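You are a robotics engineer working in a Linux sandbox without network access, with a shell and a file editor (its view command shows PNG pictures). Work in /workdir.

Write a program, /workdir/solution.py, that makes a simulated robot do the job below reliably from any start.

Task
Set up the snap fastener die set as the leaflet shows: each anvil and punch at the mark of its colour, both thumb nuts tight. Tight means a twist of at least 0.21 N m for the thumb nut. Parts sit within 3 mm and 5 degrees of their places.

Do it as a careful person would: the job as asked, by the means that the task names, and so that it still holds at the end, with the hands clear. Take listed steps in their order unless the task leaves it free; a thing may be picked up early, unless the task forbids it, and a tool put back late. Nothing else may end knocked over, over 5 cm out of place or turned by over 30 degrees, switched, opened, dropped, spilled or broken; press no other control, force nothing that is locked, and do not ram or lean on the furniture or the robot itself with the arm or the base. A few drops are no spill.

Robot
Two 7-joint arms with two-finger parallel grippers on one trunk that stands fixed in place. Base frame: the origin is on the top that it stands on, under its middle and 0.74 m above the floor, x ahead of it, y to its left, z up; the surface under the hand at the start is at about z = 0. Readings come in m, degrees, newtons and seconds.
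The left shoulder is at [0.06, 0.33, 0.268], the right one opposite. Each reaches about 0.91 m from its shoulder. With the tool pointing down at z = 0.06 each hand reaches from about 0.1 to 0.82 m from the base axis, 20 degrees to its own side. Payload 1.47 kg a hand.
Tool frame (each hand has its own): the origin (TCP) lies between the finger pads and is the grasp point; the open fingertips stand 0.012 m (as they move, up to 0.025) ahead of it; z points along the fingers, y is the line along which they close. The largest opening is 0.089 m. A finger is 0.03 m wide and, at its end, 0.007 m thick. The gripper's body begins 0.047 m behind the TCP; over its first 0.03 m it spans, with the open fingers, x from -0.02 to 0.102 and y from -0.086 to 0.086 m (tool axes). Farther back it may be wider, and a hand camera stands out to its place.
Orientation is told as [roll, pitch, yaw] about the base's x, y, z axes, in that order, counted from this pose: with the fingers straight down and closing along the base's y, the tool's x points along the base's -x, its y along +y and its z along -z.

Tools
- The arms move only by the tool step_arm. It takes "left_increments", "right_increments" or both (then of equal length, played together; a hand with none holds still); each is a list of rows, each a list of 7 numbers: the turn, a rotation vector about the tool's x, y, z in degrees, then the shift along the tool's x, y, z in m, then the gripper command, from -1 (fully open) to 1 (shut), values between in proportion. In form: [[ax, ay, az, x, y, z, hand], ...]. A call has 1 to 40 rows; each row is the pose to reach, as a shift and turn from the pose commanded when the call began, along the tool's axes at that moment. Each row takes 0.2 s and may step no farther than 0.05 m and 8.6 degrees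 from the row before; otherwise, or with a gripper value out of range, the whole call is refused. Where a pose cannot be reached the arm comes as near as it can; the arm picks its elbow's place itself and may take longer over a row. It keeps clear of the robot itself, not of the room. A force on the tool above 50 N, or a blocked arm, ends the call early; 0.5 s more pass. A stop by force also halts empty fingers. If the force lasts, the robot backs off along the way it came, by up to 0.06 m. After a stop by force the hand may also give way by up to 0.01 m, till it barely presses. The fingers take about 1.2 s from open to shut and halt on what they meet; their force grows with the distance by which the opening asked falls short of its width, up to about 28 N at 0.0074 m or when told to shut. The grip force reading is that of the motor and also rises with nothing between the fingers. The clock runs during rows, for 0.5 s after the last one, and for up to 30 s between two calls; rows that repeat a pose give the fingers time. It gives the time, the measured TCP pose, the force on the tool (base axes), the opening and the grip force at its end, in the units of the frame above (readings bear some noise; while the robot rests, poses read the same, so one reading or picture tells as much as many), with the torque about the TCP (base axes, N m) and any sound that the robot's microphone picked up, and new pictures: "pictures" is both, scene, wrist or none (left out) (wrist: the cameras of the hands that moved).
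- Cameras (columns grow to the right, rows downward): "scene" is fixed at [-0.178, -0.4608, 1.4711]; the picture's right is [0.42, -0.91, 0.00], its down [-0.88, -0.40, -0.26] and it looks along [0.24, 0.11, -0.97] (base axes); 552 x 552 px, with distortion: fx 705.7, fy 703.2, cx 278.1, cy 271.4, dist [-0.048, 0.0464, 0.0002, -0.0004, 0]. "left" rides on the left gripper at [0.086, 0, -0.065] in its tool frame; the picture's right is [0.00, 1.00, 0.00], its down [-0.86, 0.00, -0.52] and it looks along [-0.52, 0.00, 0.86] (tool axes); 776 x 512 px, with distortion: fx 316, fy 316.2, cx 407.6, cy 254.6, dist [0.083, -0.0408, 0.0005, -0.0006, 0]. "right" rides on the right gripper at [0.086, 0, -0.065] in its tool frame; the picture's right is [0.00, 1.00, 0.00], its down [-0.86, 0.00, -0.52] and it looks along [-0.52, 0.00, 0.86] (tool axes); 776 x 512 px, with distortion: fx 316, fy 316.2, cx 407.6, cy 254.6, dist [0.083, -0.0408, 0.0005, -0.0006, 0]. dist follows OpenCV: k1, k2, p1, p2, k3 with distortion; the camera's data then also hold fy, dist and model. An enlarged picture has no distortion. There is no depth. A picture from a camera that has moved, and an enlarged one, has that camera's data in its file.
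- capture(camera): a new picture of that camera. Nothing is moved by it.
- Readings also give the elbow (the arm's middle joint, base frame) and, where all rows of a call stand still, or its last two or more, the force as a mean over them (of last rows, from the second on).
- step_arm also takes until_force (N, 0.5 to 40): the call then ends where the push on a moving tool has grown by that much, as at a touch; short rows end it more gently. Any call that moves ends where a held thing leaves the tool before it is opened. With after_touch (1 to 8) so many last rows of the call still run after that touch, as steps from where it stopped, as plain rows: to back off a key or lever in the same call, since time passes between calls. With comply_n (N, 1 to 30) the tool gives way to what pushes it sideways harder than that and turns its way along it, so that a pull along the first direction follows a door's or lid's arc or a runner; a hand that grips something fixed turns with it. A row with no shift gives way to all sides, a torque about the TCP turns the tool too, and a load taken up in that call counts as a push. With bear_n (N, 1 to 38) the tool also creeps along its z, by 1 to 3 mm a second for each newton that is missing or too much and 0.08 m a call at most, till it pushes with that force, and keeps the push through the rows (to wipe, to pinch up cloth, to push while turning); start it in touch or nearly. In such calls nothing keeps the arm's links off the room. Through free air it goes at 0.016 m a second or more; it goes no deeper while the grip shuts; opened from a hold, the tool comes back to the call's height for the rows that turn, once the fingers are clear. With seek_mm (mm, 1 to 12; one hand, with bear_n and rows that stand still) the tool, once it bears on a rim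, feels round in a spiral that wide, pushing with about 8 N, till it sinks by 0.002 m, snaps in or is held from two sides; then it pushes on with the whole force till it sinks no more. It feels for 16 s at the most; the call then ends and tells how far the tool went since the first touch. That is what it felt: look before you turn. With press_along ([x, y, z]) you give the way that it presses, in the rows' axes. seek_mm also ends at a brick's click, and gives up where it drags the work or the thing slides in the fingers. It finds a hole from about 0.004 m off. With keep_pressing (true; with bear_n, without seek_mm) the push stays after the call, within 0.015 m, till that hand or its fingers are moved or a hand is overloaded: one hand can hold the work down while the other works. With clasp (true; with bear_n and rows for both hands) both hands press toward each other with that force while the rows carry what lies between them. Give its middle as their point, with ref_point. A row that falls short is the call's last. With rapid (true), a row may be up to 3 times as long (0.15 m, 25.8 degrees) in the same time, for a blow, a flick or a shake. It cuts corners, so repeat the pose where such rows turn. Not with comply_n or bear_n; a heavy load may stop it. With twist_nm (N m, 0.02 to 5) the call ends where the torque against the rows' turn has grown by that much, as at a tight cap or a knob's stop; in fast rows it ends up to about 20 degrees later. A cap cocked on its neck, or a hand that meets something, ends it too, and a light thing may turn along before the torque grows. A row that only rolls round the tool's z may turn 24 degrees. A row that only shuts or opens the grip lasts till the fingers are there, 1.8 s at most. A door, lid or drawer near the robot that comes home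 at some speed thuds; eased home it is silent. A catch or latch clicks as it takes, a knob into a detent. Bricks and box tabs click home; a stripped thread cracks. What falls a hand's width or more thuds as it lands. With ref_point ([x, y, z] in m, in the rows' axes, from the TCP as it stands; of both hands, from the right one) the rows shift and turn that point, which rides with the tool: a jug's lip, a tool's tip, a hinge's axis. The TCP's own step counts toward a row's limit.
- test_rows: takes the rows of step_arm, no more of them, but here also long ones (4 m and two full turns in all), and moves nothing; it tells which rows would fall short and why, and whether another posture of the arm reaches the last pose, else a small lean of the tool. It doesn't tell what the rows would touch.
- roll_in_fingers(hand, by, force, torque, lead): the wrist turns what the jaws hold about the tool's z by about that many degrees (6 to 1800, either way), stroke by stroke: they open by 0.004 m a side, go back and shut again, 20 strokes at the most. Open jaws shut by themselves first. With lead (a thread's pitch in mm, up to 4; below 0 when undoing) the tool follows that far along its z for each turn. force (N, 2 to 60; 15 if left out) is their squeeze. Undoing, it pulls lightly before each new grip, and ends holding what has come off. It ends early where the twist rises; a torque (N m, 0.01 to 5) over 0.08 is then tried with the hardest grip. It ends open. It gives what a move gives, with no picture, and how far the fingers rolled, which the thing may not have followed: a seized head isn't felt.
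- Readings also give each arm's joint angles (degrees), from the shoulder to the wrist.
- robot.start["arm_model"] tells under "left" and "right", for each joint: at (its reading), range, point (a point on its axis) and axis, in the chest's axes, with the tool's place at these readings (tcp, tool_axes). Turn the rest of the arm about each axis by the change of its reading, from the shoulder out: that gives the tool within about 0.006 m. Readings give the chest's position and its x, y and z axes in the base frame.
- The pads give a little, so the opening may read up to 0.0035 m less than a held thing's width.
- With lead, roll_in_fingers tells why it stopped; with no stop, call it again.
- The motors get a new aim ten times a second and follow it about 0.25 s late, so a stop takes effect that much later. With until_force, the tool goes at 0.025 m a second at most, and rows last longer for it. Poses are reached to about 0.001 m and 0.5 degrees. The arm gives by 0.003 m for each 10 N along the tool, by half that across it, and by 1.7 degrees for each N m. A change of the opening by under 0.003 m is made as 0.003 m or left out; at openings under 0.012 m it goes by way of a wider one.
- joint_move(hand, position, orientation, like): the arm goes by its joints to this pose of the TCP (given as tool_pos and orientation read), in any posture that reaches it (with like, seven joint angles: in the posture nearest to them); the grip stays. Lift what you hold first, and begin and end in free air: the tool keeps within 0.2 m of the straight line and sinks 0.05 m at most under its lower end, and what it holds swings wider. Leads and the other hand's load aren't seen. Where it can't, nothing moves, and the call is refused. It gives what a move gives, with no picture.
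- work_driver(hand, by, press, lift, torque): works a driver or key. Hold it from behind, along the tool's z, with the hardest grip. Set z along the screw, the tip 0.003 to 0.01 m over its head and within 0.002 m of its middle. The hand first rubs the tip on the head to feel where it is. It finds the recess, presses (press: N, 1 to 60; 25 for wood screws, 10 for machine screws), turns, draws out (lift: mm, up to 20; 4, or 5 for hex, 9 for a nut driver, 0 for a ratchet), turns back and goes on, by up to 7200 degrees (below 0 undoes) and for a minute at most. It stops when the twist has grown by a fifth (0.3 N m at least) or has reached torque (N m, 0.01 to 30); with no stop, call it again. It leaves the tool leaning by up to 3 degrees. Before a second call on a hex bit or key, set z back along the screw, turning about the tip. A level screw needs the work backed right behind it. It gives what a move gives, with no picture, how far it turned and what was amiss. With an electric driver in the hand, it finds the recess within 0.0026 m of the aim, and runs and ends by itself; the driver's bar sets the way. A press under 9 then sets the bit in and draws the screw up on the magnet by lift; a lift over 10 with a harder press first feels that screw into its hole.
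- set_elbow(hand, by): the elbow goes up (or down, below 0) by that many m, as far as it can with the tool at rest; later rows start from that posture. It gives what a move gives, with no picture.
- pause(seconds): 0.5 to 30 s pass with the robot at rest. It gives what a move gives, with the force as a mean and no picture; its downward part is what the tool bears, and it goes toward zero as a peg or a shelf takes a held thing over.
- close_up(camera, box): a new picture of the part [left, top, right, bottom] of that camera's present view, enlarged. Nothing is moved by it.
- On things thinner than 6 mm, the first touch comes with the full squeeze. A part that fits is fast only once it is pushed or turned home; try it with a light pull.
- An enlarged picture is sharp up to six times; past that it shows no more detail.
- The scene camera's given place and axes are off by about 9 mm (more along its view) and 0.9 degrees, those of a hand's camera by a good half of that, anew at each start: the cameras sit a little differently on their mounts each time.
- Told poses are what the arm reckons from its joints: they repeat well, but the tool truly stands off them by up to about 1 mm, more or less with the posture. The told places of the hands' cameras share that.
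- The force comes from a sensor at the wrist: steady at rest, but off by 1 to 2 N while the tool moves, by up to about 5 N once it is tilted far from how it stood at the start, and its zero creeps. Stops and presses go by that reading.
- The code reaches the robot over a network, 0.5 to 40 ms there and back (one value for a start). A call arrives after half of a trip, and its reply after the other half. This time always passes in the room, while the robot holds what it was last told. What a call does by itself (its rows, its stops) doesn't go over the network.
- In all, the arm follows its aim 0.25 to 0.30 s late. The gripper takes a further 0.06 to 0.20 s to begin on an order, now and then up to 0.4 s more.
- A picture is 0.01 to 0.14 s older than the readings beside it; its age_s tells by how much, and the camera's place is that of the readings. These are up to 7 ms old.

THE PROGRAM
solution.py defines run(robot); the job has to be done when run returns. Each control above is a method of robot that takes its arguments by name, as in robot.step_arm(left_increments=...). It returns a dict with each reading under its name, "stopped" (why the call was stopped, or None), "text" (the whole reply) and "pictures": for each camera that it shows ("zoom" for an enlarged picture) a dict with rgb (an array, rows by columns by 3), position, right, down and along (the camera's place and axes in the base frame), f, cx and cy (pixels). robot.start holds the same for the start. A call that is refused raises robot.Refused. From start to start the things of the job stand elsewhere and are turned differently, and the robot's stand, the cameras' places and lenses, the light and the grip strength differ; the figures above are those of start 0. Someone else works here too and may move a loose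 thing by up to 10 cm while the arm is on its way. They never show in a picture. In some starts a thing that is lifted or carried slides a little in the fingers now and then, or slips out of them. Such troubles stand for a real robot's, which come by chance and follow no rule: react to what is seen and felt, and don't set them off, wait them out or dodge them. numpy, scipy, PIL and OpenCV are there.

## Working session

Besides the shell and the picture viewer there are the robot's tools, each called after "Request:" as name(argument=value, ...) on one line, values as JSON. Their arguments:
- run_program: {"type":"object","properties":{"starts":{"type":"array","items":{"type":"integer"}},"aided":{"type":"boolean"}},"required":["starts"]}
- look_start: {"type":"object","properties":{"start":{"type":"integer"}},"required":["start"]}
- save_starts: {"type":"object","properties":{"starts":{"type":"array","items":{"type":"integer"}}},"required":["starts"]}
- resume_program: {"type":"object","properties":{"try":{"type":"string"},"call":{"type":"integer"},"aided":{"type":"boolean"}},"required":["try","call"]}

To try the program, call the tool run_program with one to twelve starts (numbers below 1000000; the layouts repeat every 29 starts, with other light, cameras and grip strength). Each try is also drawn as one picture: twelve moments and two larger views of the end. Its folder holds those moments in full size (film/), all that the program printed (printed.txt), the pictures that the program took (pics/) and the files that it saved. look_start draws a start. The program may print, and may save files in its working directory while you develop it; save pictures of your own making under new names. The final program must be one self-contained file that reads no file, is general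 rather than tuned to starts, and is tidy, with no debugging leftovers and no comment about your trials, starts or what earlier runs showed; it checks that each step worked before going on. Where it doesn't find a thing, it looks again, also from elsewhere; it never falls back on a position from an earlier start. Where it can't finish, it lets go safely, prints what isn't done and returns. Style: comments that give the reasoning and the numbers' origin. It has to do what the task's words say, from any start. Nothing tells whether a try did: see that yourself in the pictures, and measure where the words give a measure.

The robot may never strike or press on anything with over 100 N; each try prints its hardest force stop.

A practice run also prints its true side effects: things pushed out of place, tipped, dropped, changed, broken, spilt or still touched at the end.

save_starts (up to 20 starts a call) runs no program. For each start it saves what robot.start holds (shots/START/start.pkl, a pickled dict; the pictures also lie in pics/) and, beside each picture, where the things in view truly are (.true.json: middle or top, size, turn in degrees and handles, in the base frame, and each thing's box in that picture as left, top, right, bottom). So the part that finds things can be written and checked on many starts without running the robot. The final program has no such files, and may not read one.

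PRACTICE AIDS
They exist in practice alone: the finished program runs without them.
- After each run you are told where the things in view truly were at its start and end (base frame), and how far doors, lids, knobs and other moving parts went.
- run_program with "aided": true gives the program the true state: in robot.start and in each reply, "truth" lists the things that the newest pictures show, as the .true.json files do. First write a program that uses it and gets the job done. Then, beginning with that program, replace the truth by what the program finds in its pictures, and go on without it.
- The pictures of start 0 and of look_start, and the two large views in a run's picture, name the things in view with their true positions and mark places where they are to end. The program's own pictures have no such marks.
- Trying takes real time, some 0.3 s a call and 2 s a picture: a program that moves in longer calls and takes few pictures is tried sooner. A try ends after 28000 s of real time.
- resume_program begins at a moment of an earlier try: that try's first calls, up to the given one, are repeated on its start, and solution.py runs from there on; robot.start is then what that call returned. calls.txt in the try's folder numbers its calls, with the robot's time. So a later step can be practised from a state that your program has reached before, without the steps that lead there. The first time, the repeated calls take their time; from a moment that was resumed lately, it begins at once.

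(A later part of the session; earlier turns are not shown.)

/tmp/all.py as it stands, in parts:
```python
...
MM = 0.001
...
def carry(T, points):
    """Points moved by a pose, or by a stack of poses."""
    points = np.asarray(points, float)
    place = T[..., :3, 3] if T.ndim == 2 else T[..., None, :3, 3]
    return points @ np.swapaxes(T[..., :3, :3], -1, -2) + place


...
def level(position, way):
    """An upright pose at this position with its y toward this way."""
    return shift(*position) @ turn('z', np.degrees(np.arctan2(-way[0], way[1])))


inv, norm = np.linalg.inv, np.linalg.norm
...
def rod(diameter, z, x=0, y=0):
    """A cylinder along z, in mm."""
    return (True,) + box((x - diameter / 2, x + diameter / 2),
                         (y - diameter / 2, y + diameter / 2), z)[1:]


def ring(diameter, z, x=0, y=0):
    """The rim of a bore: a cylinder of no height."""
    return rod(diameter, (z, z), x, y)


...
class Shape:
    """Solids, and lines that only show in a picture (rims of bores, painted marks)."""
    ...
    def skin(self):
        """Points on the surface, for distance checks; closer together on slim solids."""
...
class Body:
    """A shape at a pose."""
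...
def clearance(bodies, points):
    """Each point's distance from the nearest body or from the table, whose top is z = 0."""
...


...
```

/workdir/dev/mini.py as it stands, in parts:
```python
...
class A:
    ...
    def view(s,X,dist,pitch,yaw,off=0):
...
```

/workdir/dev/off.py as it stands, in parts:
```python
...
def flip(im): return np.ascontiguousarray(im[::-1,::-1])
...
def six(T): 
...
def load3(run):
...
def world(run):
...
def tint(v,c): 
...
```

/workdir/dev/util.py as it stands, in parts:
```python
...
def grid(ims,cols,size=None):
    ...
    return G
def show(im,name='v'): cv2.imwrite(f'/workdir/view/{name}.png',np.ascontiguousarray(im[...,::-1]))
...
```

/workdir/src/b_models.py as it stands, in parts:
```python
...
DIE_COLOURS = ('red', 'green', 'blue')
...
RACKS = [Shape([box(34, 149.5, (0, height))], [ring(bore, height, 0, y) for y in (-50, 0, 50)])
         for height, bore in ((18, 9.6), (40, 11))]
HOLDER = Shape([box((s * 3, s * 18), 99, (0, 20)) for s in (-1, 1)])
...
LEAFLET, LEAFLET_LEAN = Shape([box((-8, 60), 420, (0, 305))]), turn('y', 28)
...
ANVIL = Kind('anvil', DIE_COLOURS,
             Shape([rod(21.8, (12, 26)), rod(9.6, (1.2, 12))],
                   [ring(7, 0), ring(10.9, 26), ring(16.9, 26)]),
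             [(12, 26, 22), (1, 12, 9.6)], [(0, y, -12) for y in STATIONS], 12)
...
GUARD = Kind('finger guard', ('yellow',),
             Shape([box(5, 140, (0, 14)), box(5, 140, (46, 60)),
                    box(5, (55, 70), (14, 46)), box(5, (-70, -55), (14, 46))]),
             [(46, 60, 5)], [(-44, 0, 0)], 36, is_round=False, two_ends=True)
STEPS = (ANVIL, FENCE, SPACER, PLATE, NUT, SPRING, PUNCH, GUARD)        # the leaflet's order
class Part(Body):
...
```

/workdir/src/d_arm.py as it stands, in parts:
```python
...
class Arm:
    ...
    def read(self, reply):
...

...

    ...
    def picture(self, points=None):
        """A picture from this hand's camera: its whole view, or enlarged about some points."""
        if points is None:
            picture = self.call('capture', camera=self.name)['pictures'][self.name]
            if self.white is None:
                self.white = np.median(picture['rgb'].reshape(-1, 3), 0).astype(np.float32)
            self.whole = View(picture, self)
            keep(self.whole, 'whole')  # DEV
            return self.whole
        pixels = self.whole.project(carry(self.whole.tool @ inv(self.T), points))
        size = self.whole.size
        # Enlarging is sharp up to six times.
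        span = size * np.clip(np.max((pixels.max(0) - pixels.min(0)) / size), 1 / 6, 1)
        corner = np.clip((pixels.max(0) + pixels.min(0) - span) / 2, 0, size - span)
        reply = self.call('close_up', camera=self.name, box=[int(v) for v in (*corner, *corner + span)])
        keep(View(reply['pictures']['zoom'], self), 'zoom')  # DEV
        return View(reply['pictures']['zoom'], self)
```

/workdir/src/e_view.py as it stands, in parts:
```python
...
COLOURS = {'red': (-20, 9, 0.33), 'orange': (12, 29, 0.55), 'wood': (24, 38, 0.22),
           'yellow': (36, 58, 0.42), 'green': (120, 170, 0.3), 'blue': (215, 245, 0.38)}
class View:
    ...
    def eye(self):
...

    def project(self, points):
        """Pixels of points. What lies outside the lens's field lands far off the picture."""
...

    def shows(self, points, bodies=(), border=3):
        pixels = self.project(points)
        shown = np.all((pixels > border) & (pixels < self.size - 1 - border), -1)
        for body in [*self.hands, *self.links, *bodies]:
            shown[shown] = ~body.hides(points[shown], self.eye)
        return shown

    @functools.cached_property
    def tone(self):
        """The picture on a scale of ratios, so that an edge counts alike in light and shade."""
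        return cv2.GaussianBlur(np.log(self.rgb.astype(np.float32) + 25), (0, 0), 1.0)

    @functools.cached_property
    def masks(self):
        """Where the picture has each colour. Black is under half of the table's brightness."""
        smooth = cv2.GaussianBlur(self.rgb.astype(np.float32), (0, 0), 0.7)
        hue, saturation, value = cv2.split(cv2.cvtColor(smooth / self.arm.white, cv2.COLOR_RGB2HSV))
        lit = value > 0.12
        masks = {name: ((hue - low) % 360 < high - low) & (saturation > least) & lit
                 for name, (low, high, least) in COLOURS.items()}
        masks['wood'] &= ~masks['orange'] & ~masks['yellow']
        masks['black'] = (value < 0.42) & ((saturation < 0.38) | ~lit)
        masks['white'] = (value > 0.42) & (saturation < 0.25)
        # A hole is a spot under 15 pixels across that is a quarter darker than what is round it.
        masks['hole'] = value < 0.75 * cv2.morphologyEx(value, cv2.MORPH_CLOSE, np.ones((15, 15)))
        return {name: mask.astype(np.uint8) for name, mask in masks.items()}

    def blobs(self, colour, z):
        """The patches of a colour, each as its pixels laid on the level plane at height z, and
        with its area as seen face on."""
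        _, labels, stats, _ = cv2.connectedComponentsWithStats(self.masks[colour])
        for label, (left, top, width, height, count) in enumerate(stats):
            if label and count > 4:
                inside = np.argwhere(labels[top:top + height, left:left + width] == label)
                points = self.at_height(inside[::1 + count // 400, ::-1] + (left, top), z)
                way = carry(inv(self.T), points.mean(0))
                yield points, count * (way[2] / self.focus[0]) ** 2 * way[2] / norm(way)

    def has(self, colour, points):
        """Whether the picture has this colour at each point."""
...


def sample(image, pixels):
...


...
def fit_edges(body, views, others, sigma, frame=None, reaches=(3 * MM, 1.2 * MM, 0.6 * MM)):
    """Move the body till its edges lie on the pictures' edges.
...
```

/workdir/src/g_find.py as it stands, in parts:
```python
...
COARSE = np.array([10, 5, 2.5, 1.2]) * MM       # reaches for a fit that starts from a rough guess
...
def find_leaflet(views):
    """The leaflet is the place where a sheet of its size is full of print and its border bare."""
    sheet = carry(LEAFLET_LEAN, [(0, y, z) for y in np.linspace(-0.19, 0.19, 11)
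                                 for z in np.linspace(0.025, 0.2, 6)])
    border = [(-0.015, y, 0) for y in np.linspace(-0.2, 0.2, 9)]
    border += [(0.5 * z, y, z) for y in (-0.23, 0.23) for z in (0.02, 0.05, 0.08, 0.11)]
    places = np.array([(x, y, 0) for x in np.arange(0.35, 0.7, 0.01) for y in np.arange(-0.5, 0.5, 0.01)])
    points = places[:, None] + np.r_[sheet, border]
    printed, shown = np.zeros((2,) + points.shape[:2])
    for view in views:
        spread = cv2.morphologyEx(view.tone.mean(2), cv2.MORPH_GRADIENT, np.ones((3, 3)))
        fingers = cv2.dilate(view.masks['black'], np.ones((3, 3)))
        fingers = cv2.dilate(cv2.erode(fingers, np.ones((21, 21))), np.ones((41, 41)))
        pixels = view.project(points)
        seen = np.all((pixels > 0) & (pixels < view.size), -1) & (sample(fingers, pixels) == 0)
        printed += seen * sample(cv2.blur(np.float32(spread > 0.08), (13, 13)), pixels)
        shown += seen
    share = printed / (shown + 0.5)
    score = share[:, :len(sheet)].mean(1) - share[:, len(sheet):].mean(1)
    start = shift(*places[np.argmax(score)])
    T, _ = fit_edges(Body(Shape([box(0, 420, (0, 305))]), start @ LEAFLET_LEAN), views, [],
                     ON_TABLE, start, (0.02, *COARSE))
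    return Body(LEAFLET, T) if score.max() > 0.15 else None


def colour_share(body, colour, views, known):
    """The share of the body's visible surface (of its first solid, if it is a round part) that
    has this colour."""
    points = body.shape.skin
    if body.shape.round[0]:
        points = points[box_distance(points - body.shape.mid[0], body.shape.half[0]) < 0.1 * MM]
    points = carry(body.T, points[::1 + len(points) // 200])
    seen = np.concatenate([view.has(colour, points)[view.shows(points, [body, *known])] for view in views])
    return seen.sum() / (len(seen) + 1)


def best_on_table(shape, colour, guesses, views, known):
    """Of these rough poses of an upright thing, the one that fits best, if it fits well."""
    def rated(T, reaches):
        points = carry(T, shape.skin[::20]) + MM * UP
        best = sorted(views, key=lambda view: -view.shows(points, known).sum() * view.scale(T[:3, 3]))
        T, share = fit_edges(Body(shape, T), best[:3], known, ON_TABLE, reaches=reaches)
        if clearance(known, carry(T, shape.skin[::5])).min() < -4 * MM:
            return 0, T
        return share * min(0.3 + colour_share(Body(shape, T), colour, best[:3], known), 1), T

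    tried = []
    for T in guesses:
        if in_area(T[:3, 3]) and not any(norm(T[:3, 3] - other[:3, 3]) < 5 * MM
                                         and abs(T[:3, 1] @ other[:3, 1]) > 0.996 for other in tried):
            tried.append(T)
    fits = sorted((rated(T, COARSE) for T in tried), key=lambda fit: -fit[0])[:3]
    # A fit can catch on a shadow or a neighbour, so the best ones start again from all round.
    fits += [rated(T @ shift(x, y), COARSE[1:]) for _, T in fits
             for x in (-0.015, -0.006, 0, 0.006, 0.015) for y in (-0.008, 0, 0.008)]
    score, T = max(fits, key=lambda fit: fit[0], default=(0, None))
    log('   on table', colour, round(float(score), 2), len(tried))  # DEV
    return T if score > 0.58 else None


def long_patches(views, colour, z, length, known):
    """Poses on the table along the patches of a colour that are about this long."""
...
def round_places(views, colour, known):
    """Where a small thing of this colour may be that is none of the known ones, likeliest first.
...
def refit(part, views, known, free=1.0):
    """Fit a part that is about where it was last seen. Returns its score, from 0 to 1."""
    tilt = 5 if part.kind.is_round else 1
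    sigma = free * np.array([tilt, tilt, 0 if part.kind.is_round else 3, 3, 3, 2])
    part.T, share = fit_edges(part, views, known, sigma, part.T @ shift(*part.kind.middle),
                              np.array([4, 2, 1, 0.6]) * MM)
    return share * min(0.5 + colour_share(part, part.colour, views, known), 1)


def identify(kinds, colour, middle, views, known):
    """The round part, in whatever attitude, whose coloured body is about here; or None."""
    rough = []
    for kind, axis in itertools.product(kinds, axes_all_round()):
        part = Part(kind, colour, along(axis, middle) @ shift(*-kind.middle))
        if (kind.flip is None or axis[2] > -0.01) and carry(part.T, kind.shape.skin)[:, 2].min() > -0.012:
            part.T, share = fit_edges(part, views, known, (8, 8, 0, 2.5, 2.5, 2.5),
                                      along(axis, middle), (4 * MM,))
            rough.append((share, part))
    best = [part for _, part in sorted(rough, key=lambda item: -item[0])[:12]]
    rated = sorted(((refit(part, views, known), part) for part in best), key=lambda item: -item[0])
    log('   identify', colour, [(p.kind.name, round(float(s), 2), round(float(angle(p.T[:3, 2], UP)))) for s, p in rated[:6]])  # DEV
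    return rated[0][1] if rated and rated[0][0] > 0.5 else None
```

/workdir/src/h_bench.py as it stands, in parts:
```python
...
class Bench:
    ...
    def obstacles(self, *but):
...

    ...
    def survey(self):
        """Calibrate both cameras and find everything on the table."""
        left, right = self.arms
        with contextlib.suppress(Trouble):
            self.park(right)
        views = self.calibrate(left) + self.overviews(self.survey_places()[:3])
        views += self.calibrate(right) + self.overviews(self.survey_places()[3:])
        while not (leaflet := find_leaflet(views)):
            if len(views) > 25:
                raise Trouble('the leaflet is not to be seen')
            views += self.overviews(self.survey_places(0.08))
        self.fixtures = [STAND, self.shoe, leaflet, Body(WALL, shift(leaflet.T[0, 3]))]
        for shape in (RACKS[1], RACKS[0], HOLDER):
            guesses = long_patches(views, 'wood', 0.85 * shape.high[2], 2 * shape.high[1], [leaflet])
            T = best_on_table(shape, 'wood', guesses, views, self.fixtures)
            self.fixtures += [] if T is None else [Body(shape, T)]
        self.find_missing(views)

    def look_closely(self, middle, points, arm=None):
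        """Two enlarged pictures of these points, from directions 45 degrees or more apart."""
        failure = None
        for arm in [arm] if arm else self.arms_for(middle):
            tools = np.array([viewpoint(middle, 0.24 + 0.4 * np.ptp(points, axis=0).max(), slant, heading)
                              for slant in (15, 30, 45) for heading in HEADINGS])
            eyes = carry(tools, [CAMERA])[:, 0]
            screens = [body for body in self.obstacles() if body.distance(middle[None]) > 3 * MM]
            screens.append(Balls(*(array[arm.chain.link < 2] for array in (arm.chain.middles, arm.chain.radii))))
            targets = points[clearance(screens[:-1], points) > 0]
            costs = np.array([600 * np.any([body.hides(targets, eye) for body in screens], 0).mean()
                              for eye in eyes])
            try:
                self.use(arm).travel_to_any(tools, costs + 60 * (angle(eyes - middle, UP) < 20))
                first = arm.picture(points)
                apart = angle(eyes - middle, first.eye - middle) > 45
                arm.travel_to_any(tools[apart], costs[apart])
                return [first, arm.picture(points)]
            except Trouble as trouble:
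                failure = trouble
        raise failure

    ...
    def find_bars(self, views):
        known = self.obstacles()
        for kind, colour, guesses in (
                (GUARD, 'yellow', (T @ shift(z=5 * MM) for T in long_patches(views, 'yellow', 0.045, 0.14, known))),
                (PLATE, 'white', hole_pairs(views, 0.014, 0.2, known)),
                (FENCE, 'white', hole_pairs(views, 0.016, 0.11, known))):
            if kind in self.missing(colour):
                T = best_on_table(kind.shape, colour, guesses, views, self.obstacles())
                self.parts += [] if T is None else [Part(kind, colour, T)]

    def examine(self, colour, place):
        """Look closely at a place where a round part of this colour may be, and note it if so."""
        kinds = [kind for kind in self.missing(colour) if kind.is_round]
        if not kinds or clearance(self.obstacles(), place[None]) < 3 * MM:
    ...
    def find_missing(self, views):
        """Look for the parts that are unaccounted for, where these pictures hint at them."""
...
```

View /workdir/view/v.png

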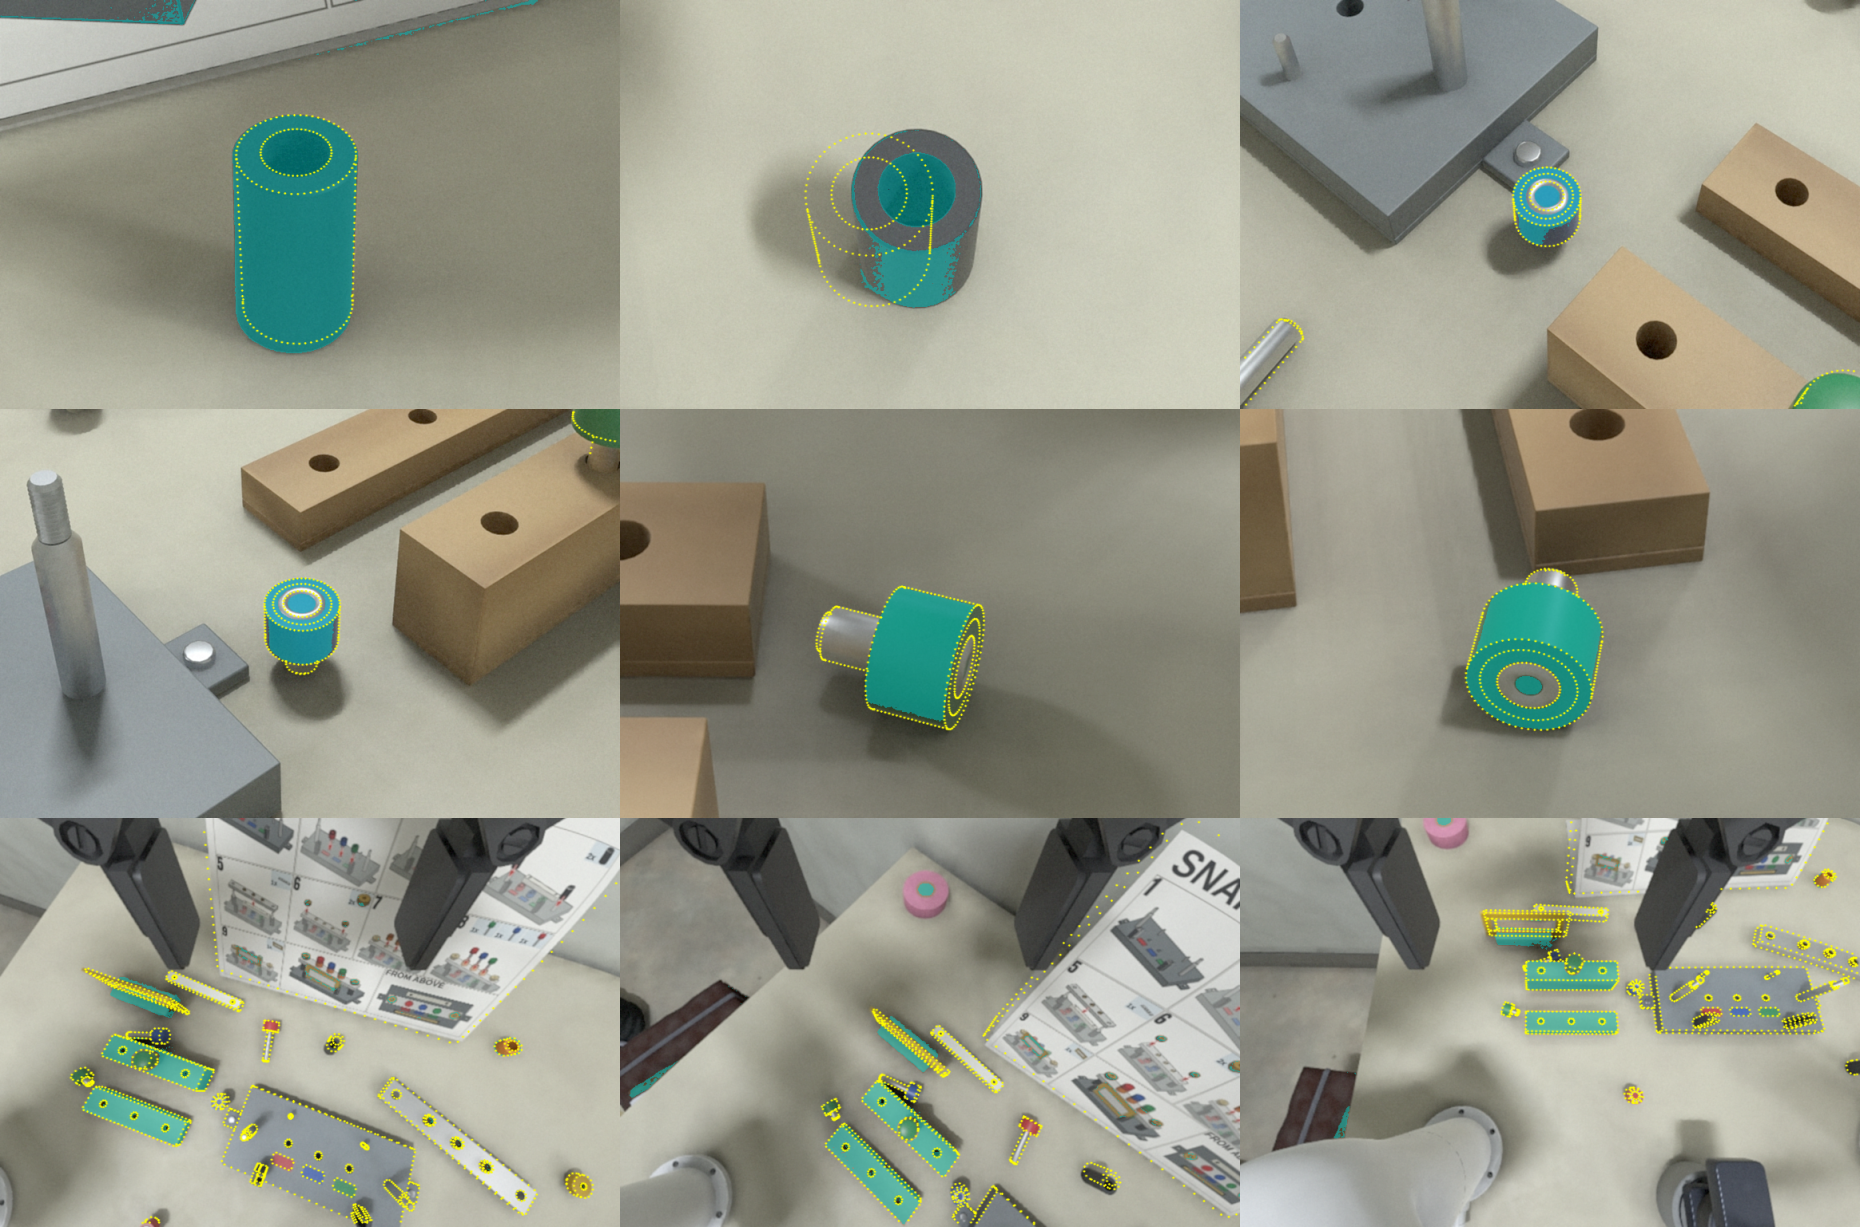

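```bash
cd /workdir; python3 - <<'E'
s=open('/workdir/src/e_view.py').read()
a=s.index("    @functools.cached_property\n    def masks"); b=s.index("    def blobs(")
s=s[:a]+'''    @functools.cached_property
    def masks(self):
        """Where the picture has each colour."""
        balanced = cv2.GaussianBlur(self.rgb.astype(np.float32), (0, 0), 0.7) / self.arm.white
        hue, saturation, value = cv2.split(cv2.cvtColor(balanced, cv2.COLOR_RGB2HSV))
        lit = value > 0.12
        masks = {name: ((hue - low) % 360 < high - low) & (saturation > least) & lit
                 for name, (low, high, least) in COLOURS.items()}
        masks['wood'] &= ~masks['orange'] & ~masks['yellow']
        masks['white'] = (value > 0.42) & (saturation < 0.25)

        def shade(width):
            """Brightness against what is left when dark spots under this width are wiped out."""
            size = int(width * self.focus[0] / max(self.eye[2], 0.1)) | 1
            return value / (cv2.morphologyEx(value, cv2.MORPH_CLOSE, np.ones((size, size))) + 1e-3)

        # In glare a black part is as light as a shadow, but a shadow keeps the table's warm tint.
        cool = balanced[..., 2] > 1.05 * balanced[..., 0]
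        masks['black'] = (shade(0.06) < np.where(cool, 0.58, 0.3)) & ((saturation < 0.38) | ~lit)
        masks['hole'] = shade(0.02) < 0.75
        return {name: mask.astype(np.uint8) for name, mask in masks.items()}

'''+s[b:]
open('/workdir/src/e_view.py','w').write(s)
s=open('/workdir/src/b_models.py').read()
s=s.replace('''             Shape([rod(21.8, (12, 26)), rod(9.6, (1.2, 12))],
                   [ring(7, 0), ring(10.9, 26), ring(16.9, 26)]),''','''             Shape([rod(21.8, (12, 26)), rod(9.6, (1.2, 12))], [ring(7, 0)]),''')
open('/workdir/src/b_models.py','w').write(s)
s=open('/workdir/src/g_find.py').read()
s=s.replace('''        fingers = cv2.dilate(view.masks['black'], np.ones((3, 3)))
        fingers = cv2.dilate(cv2.erode(fingers, np.ones((21, 21))), np.ones((41, 41)))
        pixels = view.project(points)
        seen = np.all((pixels > 0) & (pixels < view.size), -1) & (sample(fingers, pixels) == 0)
''','''        pixels = view.project(points)
        seen = view.shows(points.reshape(-1, 3)).reshape(points.shape[:2])
''')
a=s.index("def colour_share("); b=s.index("def best_on_table(")
s=s[:a]+'''def colour_share(body, colour, views, known):
    """The share of the body's visible surface that has the colour it should. On an anvil or a
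    punch only the head is coloured, and the steel shank counts as much as the head."""
    local = body.shape.skin[::1 + len(body.shape.skin) // 300]
    steel = (local[:, 2] < body.shape.mid[0, 2] - body.shape.half[0, 2] - MM) & (colour in DIE_COLOURS)
    points = carry(body.T, local)
    shown = np.array([view.shows(points, [body, *known]) for view in views])
    right = np.array([view.has(colour, points) != steel for view in views])
    return right[shown & ~steel].sum() / ((shown & ~steel).sum() + 1) * (
        right[shown & steel].sum() + 2) / ((shown & steel).sum() + 2)


'''+s[b:]
s=s.replace('''    return share * min(0.5 + colour_share(part, part.colour, views, known), 1)
''','''    return share * min(0.4 + colour_share(part, part.colour, views, known), 1)
''')
s=s.replace('''    rated = sorted(((refit(part, views, known), part) for part in best), key=lambda item: -item[0])
''','''    # A pose in which it touches nothing is less likely than one in which it rests on something.
    rated = sorted(((refit(part, views, known) - 0.2 * (gap_to(known, part) > 4 * MM), part)
                    for part in best), key=lambda item: -item[0])
''')
s=s.replace('''def identify(''','''def gap_to(bodies, body):
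    return clearance(bodies, carry(body.T, body.shape.skin)).min()


def identify(''')
s=s.replace("if clearance(known, carry(T, shape.skin[::5])).min() < -4 * MM:","if clearance(known, carry(T, shape.skin[::5])).min() < -5 * MM:")
open('/workdir/src/g_find.py','w').write(s)
s=open('/workdir/src/h_bench.py').read()
a=s.index("        for shape in (RACKS[1]"); b=s.index("    def look_closely")
s=s[:a]+'''        for shape in RACKS[::-1]:
            guesses = long_patches(views, 'wood', 0.85 * shape.high[2], 0.15, [leaflet])
            T = best_on_table(shape, 'wood', guesses, views, self.fixtures)
            self.fixtures += [] if T is None else [Body(shape, T)]
        self.find_missing(views)
        for guard in (part for part in self.parts if part.kind is GUARD):
            T, _ = fit_edges(Body(HOLDER, level(guard.T[:3, 3] * (1, 1, 0), guard.T[:3, 1])), views,
                             self.obstacles(), (0, 0, 0.5, 1, 5, 0), guard.T, COARSE[1:])
            self.fixtures.append(Body(HOLDER, T))

'''+s[b:]
s=s.replace('''                T = best_on_table(kind.shape, colour, guesses, views, self.obstacles())
                self.parts += [] if T is None else [Part(kind, colour, T)]
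''','''                T = best_on_table(kind.shape, colour, guesses, views, self.obstacles())
                if T is not None:
                    close = self.look_closely(carry(T, kind.middle), carry(T, kind.shape.skin[::10]))
                    T = best_on_table(kind.shape, colour, [T], close, self.obstacles())
                self.parts += [] if T is None else [Part(kind, colour, T)]
''')
open('/workdir/src/h_bench.py','w').write(s)
s=open('/workdir/src/d_arm.py').read()
s=s.replace("        span = size * np.clip(np.max((pixels.max(0) - pixels.min(0)) / size), 1 / 6, 1)","        span = size * np.clip(np.max((np.ptp(pixels, axis=0) + 20) / size), 1 / 6, 1)")
open('/workdir/src/d_arm.py','w').write(s)
E
cd dev; cat > t11.py <<'E'
from off import *
V=load3('011_start9'); F,P,w=world('011_start9')
sv=[v for v in V[:17] if v.tag=='whole']; t=time.time(); print(six(find_leaflet(sv).T@inv(LEAFLET_LEAN)),six(F[2].T@inv(LEAFLET_LEAN)),time.time()-t)
print(round_places(sv,'black',F+P[:3]))
for i,p in zip(range(17,43,2),P[3:]):
    kinds=[k for k in STEPS if p.colour in k.colours and k.is_round]; known=F+P[:3]
    pl=[x for x in round_places(V[i:i+2],p.colour,known) if norm(x-p.middle)<0.03]
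    t=time.time(); q=identify(kinds,p.colour,pl[0],V[i:i+2],known); print(pl[0]*1e3,q.middle*1e3,round(time.time()-t,1))
ims=[flip(tint(V[i],'black')) for i in(27,28,29,30,13,14)]
show(grid(ims,3,(520,343)))
E
python3 t11.py | cut -c1-200
```

```text
[ -0.     0.     3.65 522.09 -64.96   0.25] [ -0.     0.     1.3  527.97 -56.34   0.04] 6.858090877532959
[array([ 0.45, -0.08,  0.02]), array([ 0.18, -0.29,  0.02]), array([ 0.3 , -0.02,  0.02]), array([ 0.18, -0.28,  0.  ]), array([0.57, 0.12, 0.12]), array([ 0.66, -0.78,  0.02]), array([0.36, 0.17, 0.0
   identify yellow [('thumb nut', 0.8, 1), ('thumb nut', 0.79, 1), ('thumb nut', 0.79, 1), ('thumb nut', 0.78, 1), ('thumb nut', 0.78, 1), ('thumb nut', 0.77, 1)]
[ 382.1  -466.04    6.  ] [ 384.01 -462.53   10.75] 1.6
   identify yellow [('thumb nut', 0.84, 1), ('thumb nut', 0.83, 1), ('thumb nut', 0.82, 1), ('thumb nut', 0.82, 1), ('thumb nut', 0.82, 1), ('thumb nut', 0.81, 1)]
[ 199.64 -428.1    10.  ] [ 200.17 -427.94   11.16] 1.6
   identify orange [('urethane spring', 0.74, 0), ('urethane spring', 0.73, 0), ('urethane spring', 0.72, 0), ('urethane spring', 0.72, 0), ('urethane spring', 0.69, 0), ('urethane spring', 0.5, 90)]
[ 141.5  -409.55   10.  ] [ 141.67 -409.8     9.36] 1.0
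   identify orange [('urethane spring', 0.74, 1), ('urethane spring', 0.73, 0), ('urethane spring', 0.71, 1), ('urethane spring', 0.71, 0), ('urethane spring', 0.71, 0), ('urethane spring', 0.71, 0)]
[ 251.69 -382.16   10.  ] [ 251.7  -381.89    9.22] 1.0
   identify orange [('urethane spring', 0.66, 2), ('urethane spring', 0.65, 1), ('urethane spring', 0.65, 2), ('urethane spring', 0.63, 2), ('urethane spring', 0.49, 34), ('urethane spring', 0.49, 33)
[ 546.52 -338.89   10.  ] [ 546.5  -339.16    9.72] 1.0
   identify black [('pillar spacer', 0.81, 0), ('pillar spacer', 0.76, 0), ('pillar spacer', 0.74, 0), ('pillar spacer', 0.55, 8), ('pillar spacer', 0.51, 6), ('pillar spacer', 0.5, 10)]
[ 184.58 -286.38   22.  ] [ 184.69 -286.08   20.42] 1.1
   identify black [('pillar spacer', 0.96, 0), ('pillar spacer', 0.9, 0), ('pillar spacer', 0.57, 7), ('pillar spacer', 0.53, 7), ('pillar spacer', 0.48, 8), ('pillar spacer', 0.45, 7)]
[449.93 -80.33  22.  ] [450.47 -80.62  19.75] 1.0
   identify red [('punch', 0.8, 81), ('punch', 0.79, 81), ('punch', 0.47, 101), ('anvil', 0.44, 15), ('anvil', 0.4, 38), ('anvil', 0.39, 39)]
[449.22  23.98  14.  ] [448.39  23.71  13.17] 1.9
   identify blue [('anvil', 0.86, 1), ('anvil', 0.79, 1), ('anvil', 0.76, 1), ('anvil', 0.76, 0), ('anvil', 0.75, 1), ('anvil', 0.73, 1)]
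[314.24  50.24  18.  ] [313.55  51.33  18.33] 1.7
   identify red [('anvil', 0.94, 0), ('anvil', 0.93, 0), ('anvil', 0.57, 3), ('anvil', 0.39, 18), ('anvil', 0.38, 51), ('anvil', 0.37, 22)]
[139.18  71.85  16.  ] [139.39  72.24  18.8 ] 2.2
   identify green [('punch', 0.94, 2), ('punch', 0.87, 2), ('punch', 0.87, 2), ('punch', 0.86, 2), ('punch', 0.85, 2), ('punch', 0.84, 2)]
[336.05 159.9   64.  ] [335.3  160.49  62.04] 2.0
   identify blue [('punch', 0.75, 80), ('punch', 0.46, 78), ('punch', 0.44, 75), ('anvil', 0.42, 103), ('anvil', 0.4, 16), ('anvil', 0.4, 107)]
[372.8  184.12  14.  ] [372.67 185.17  12.78] 1.7
   identify green [('anvil', 0.72, 90), ('anvil', 0.71, 90), ('anvil', 0.67, 90), ('anvil', 0.47, 8), ('anvil', 0.46, 8), ('anvil', 0.46, 12)]
[276.18 264.45  10.  ] [276.88 266.25  10.4 ] 2.0
```

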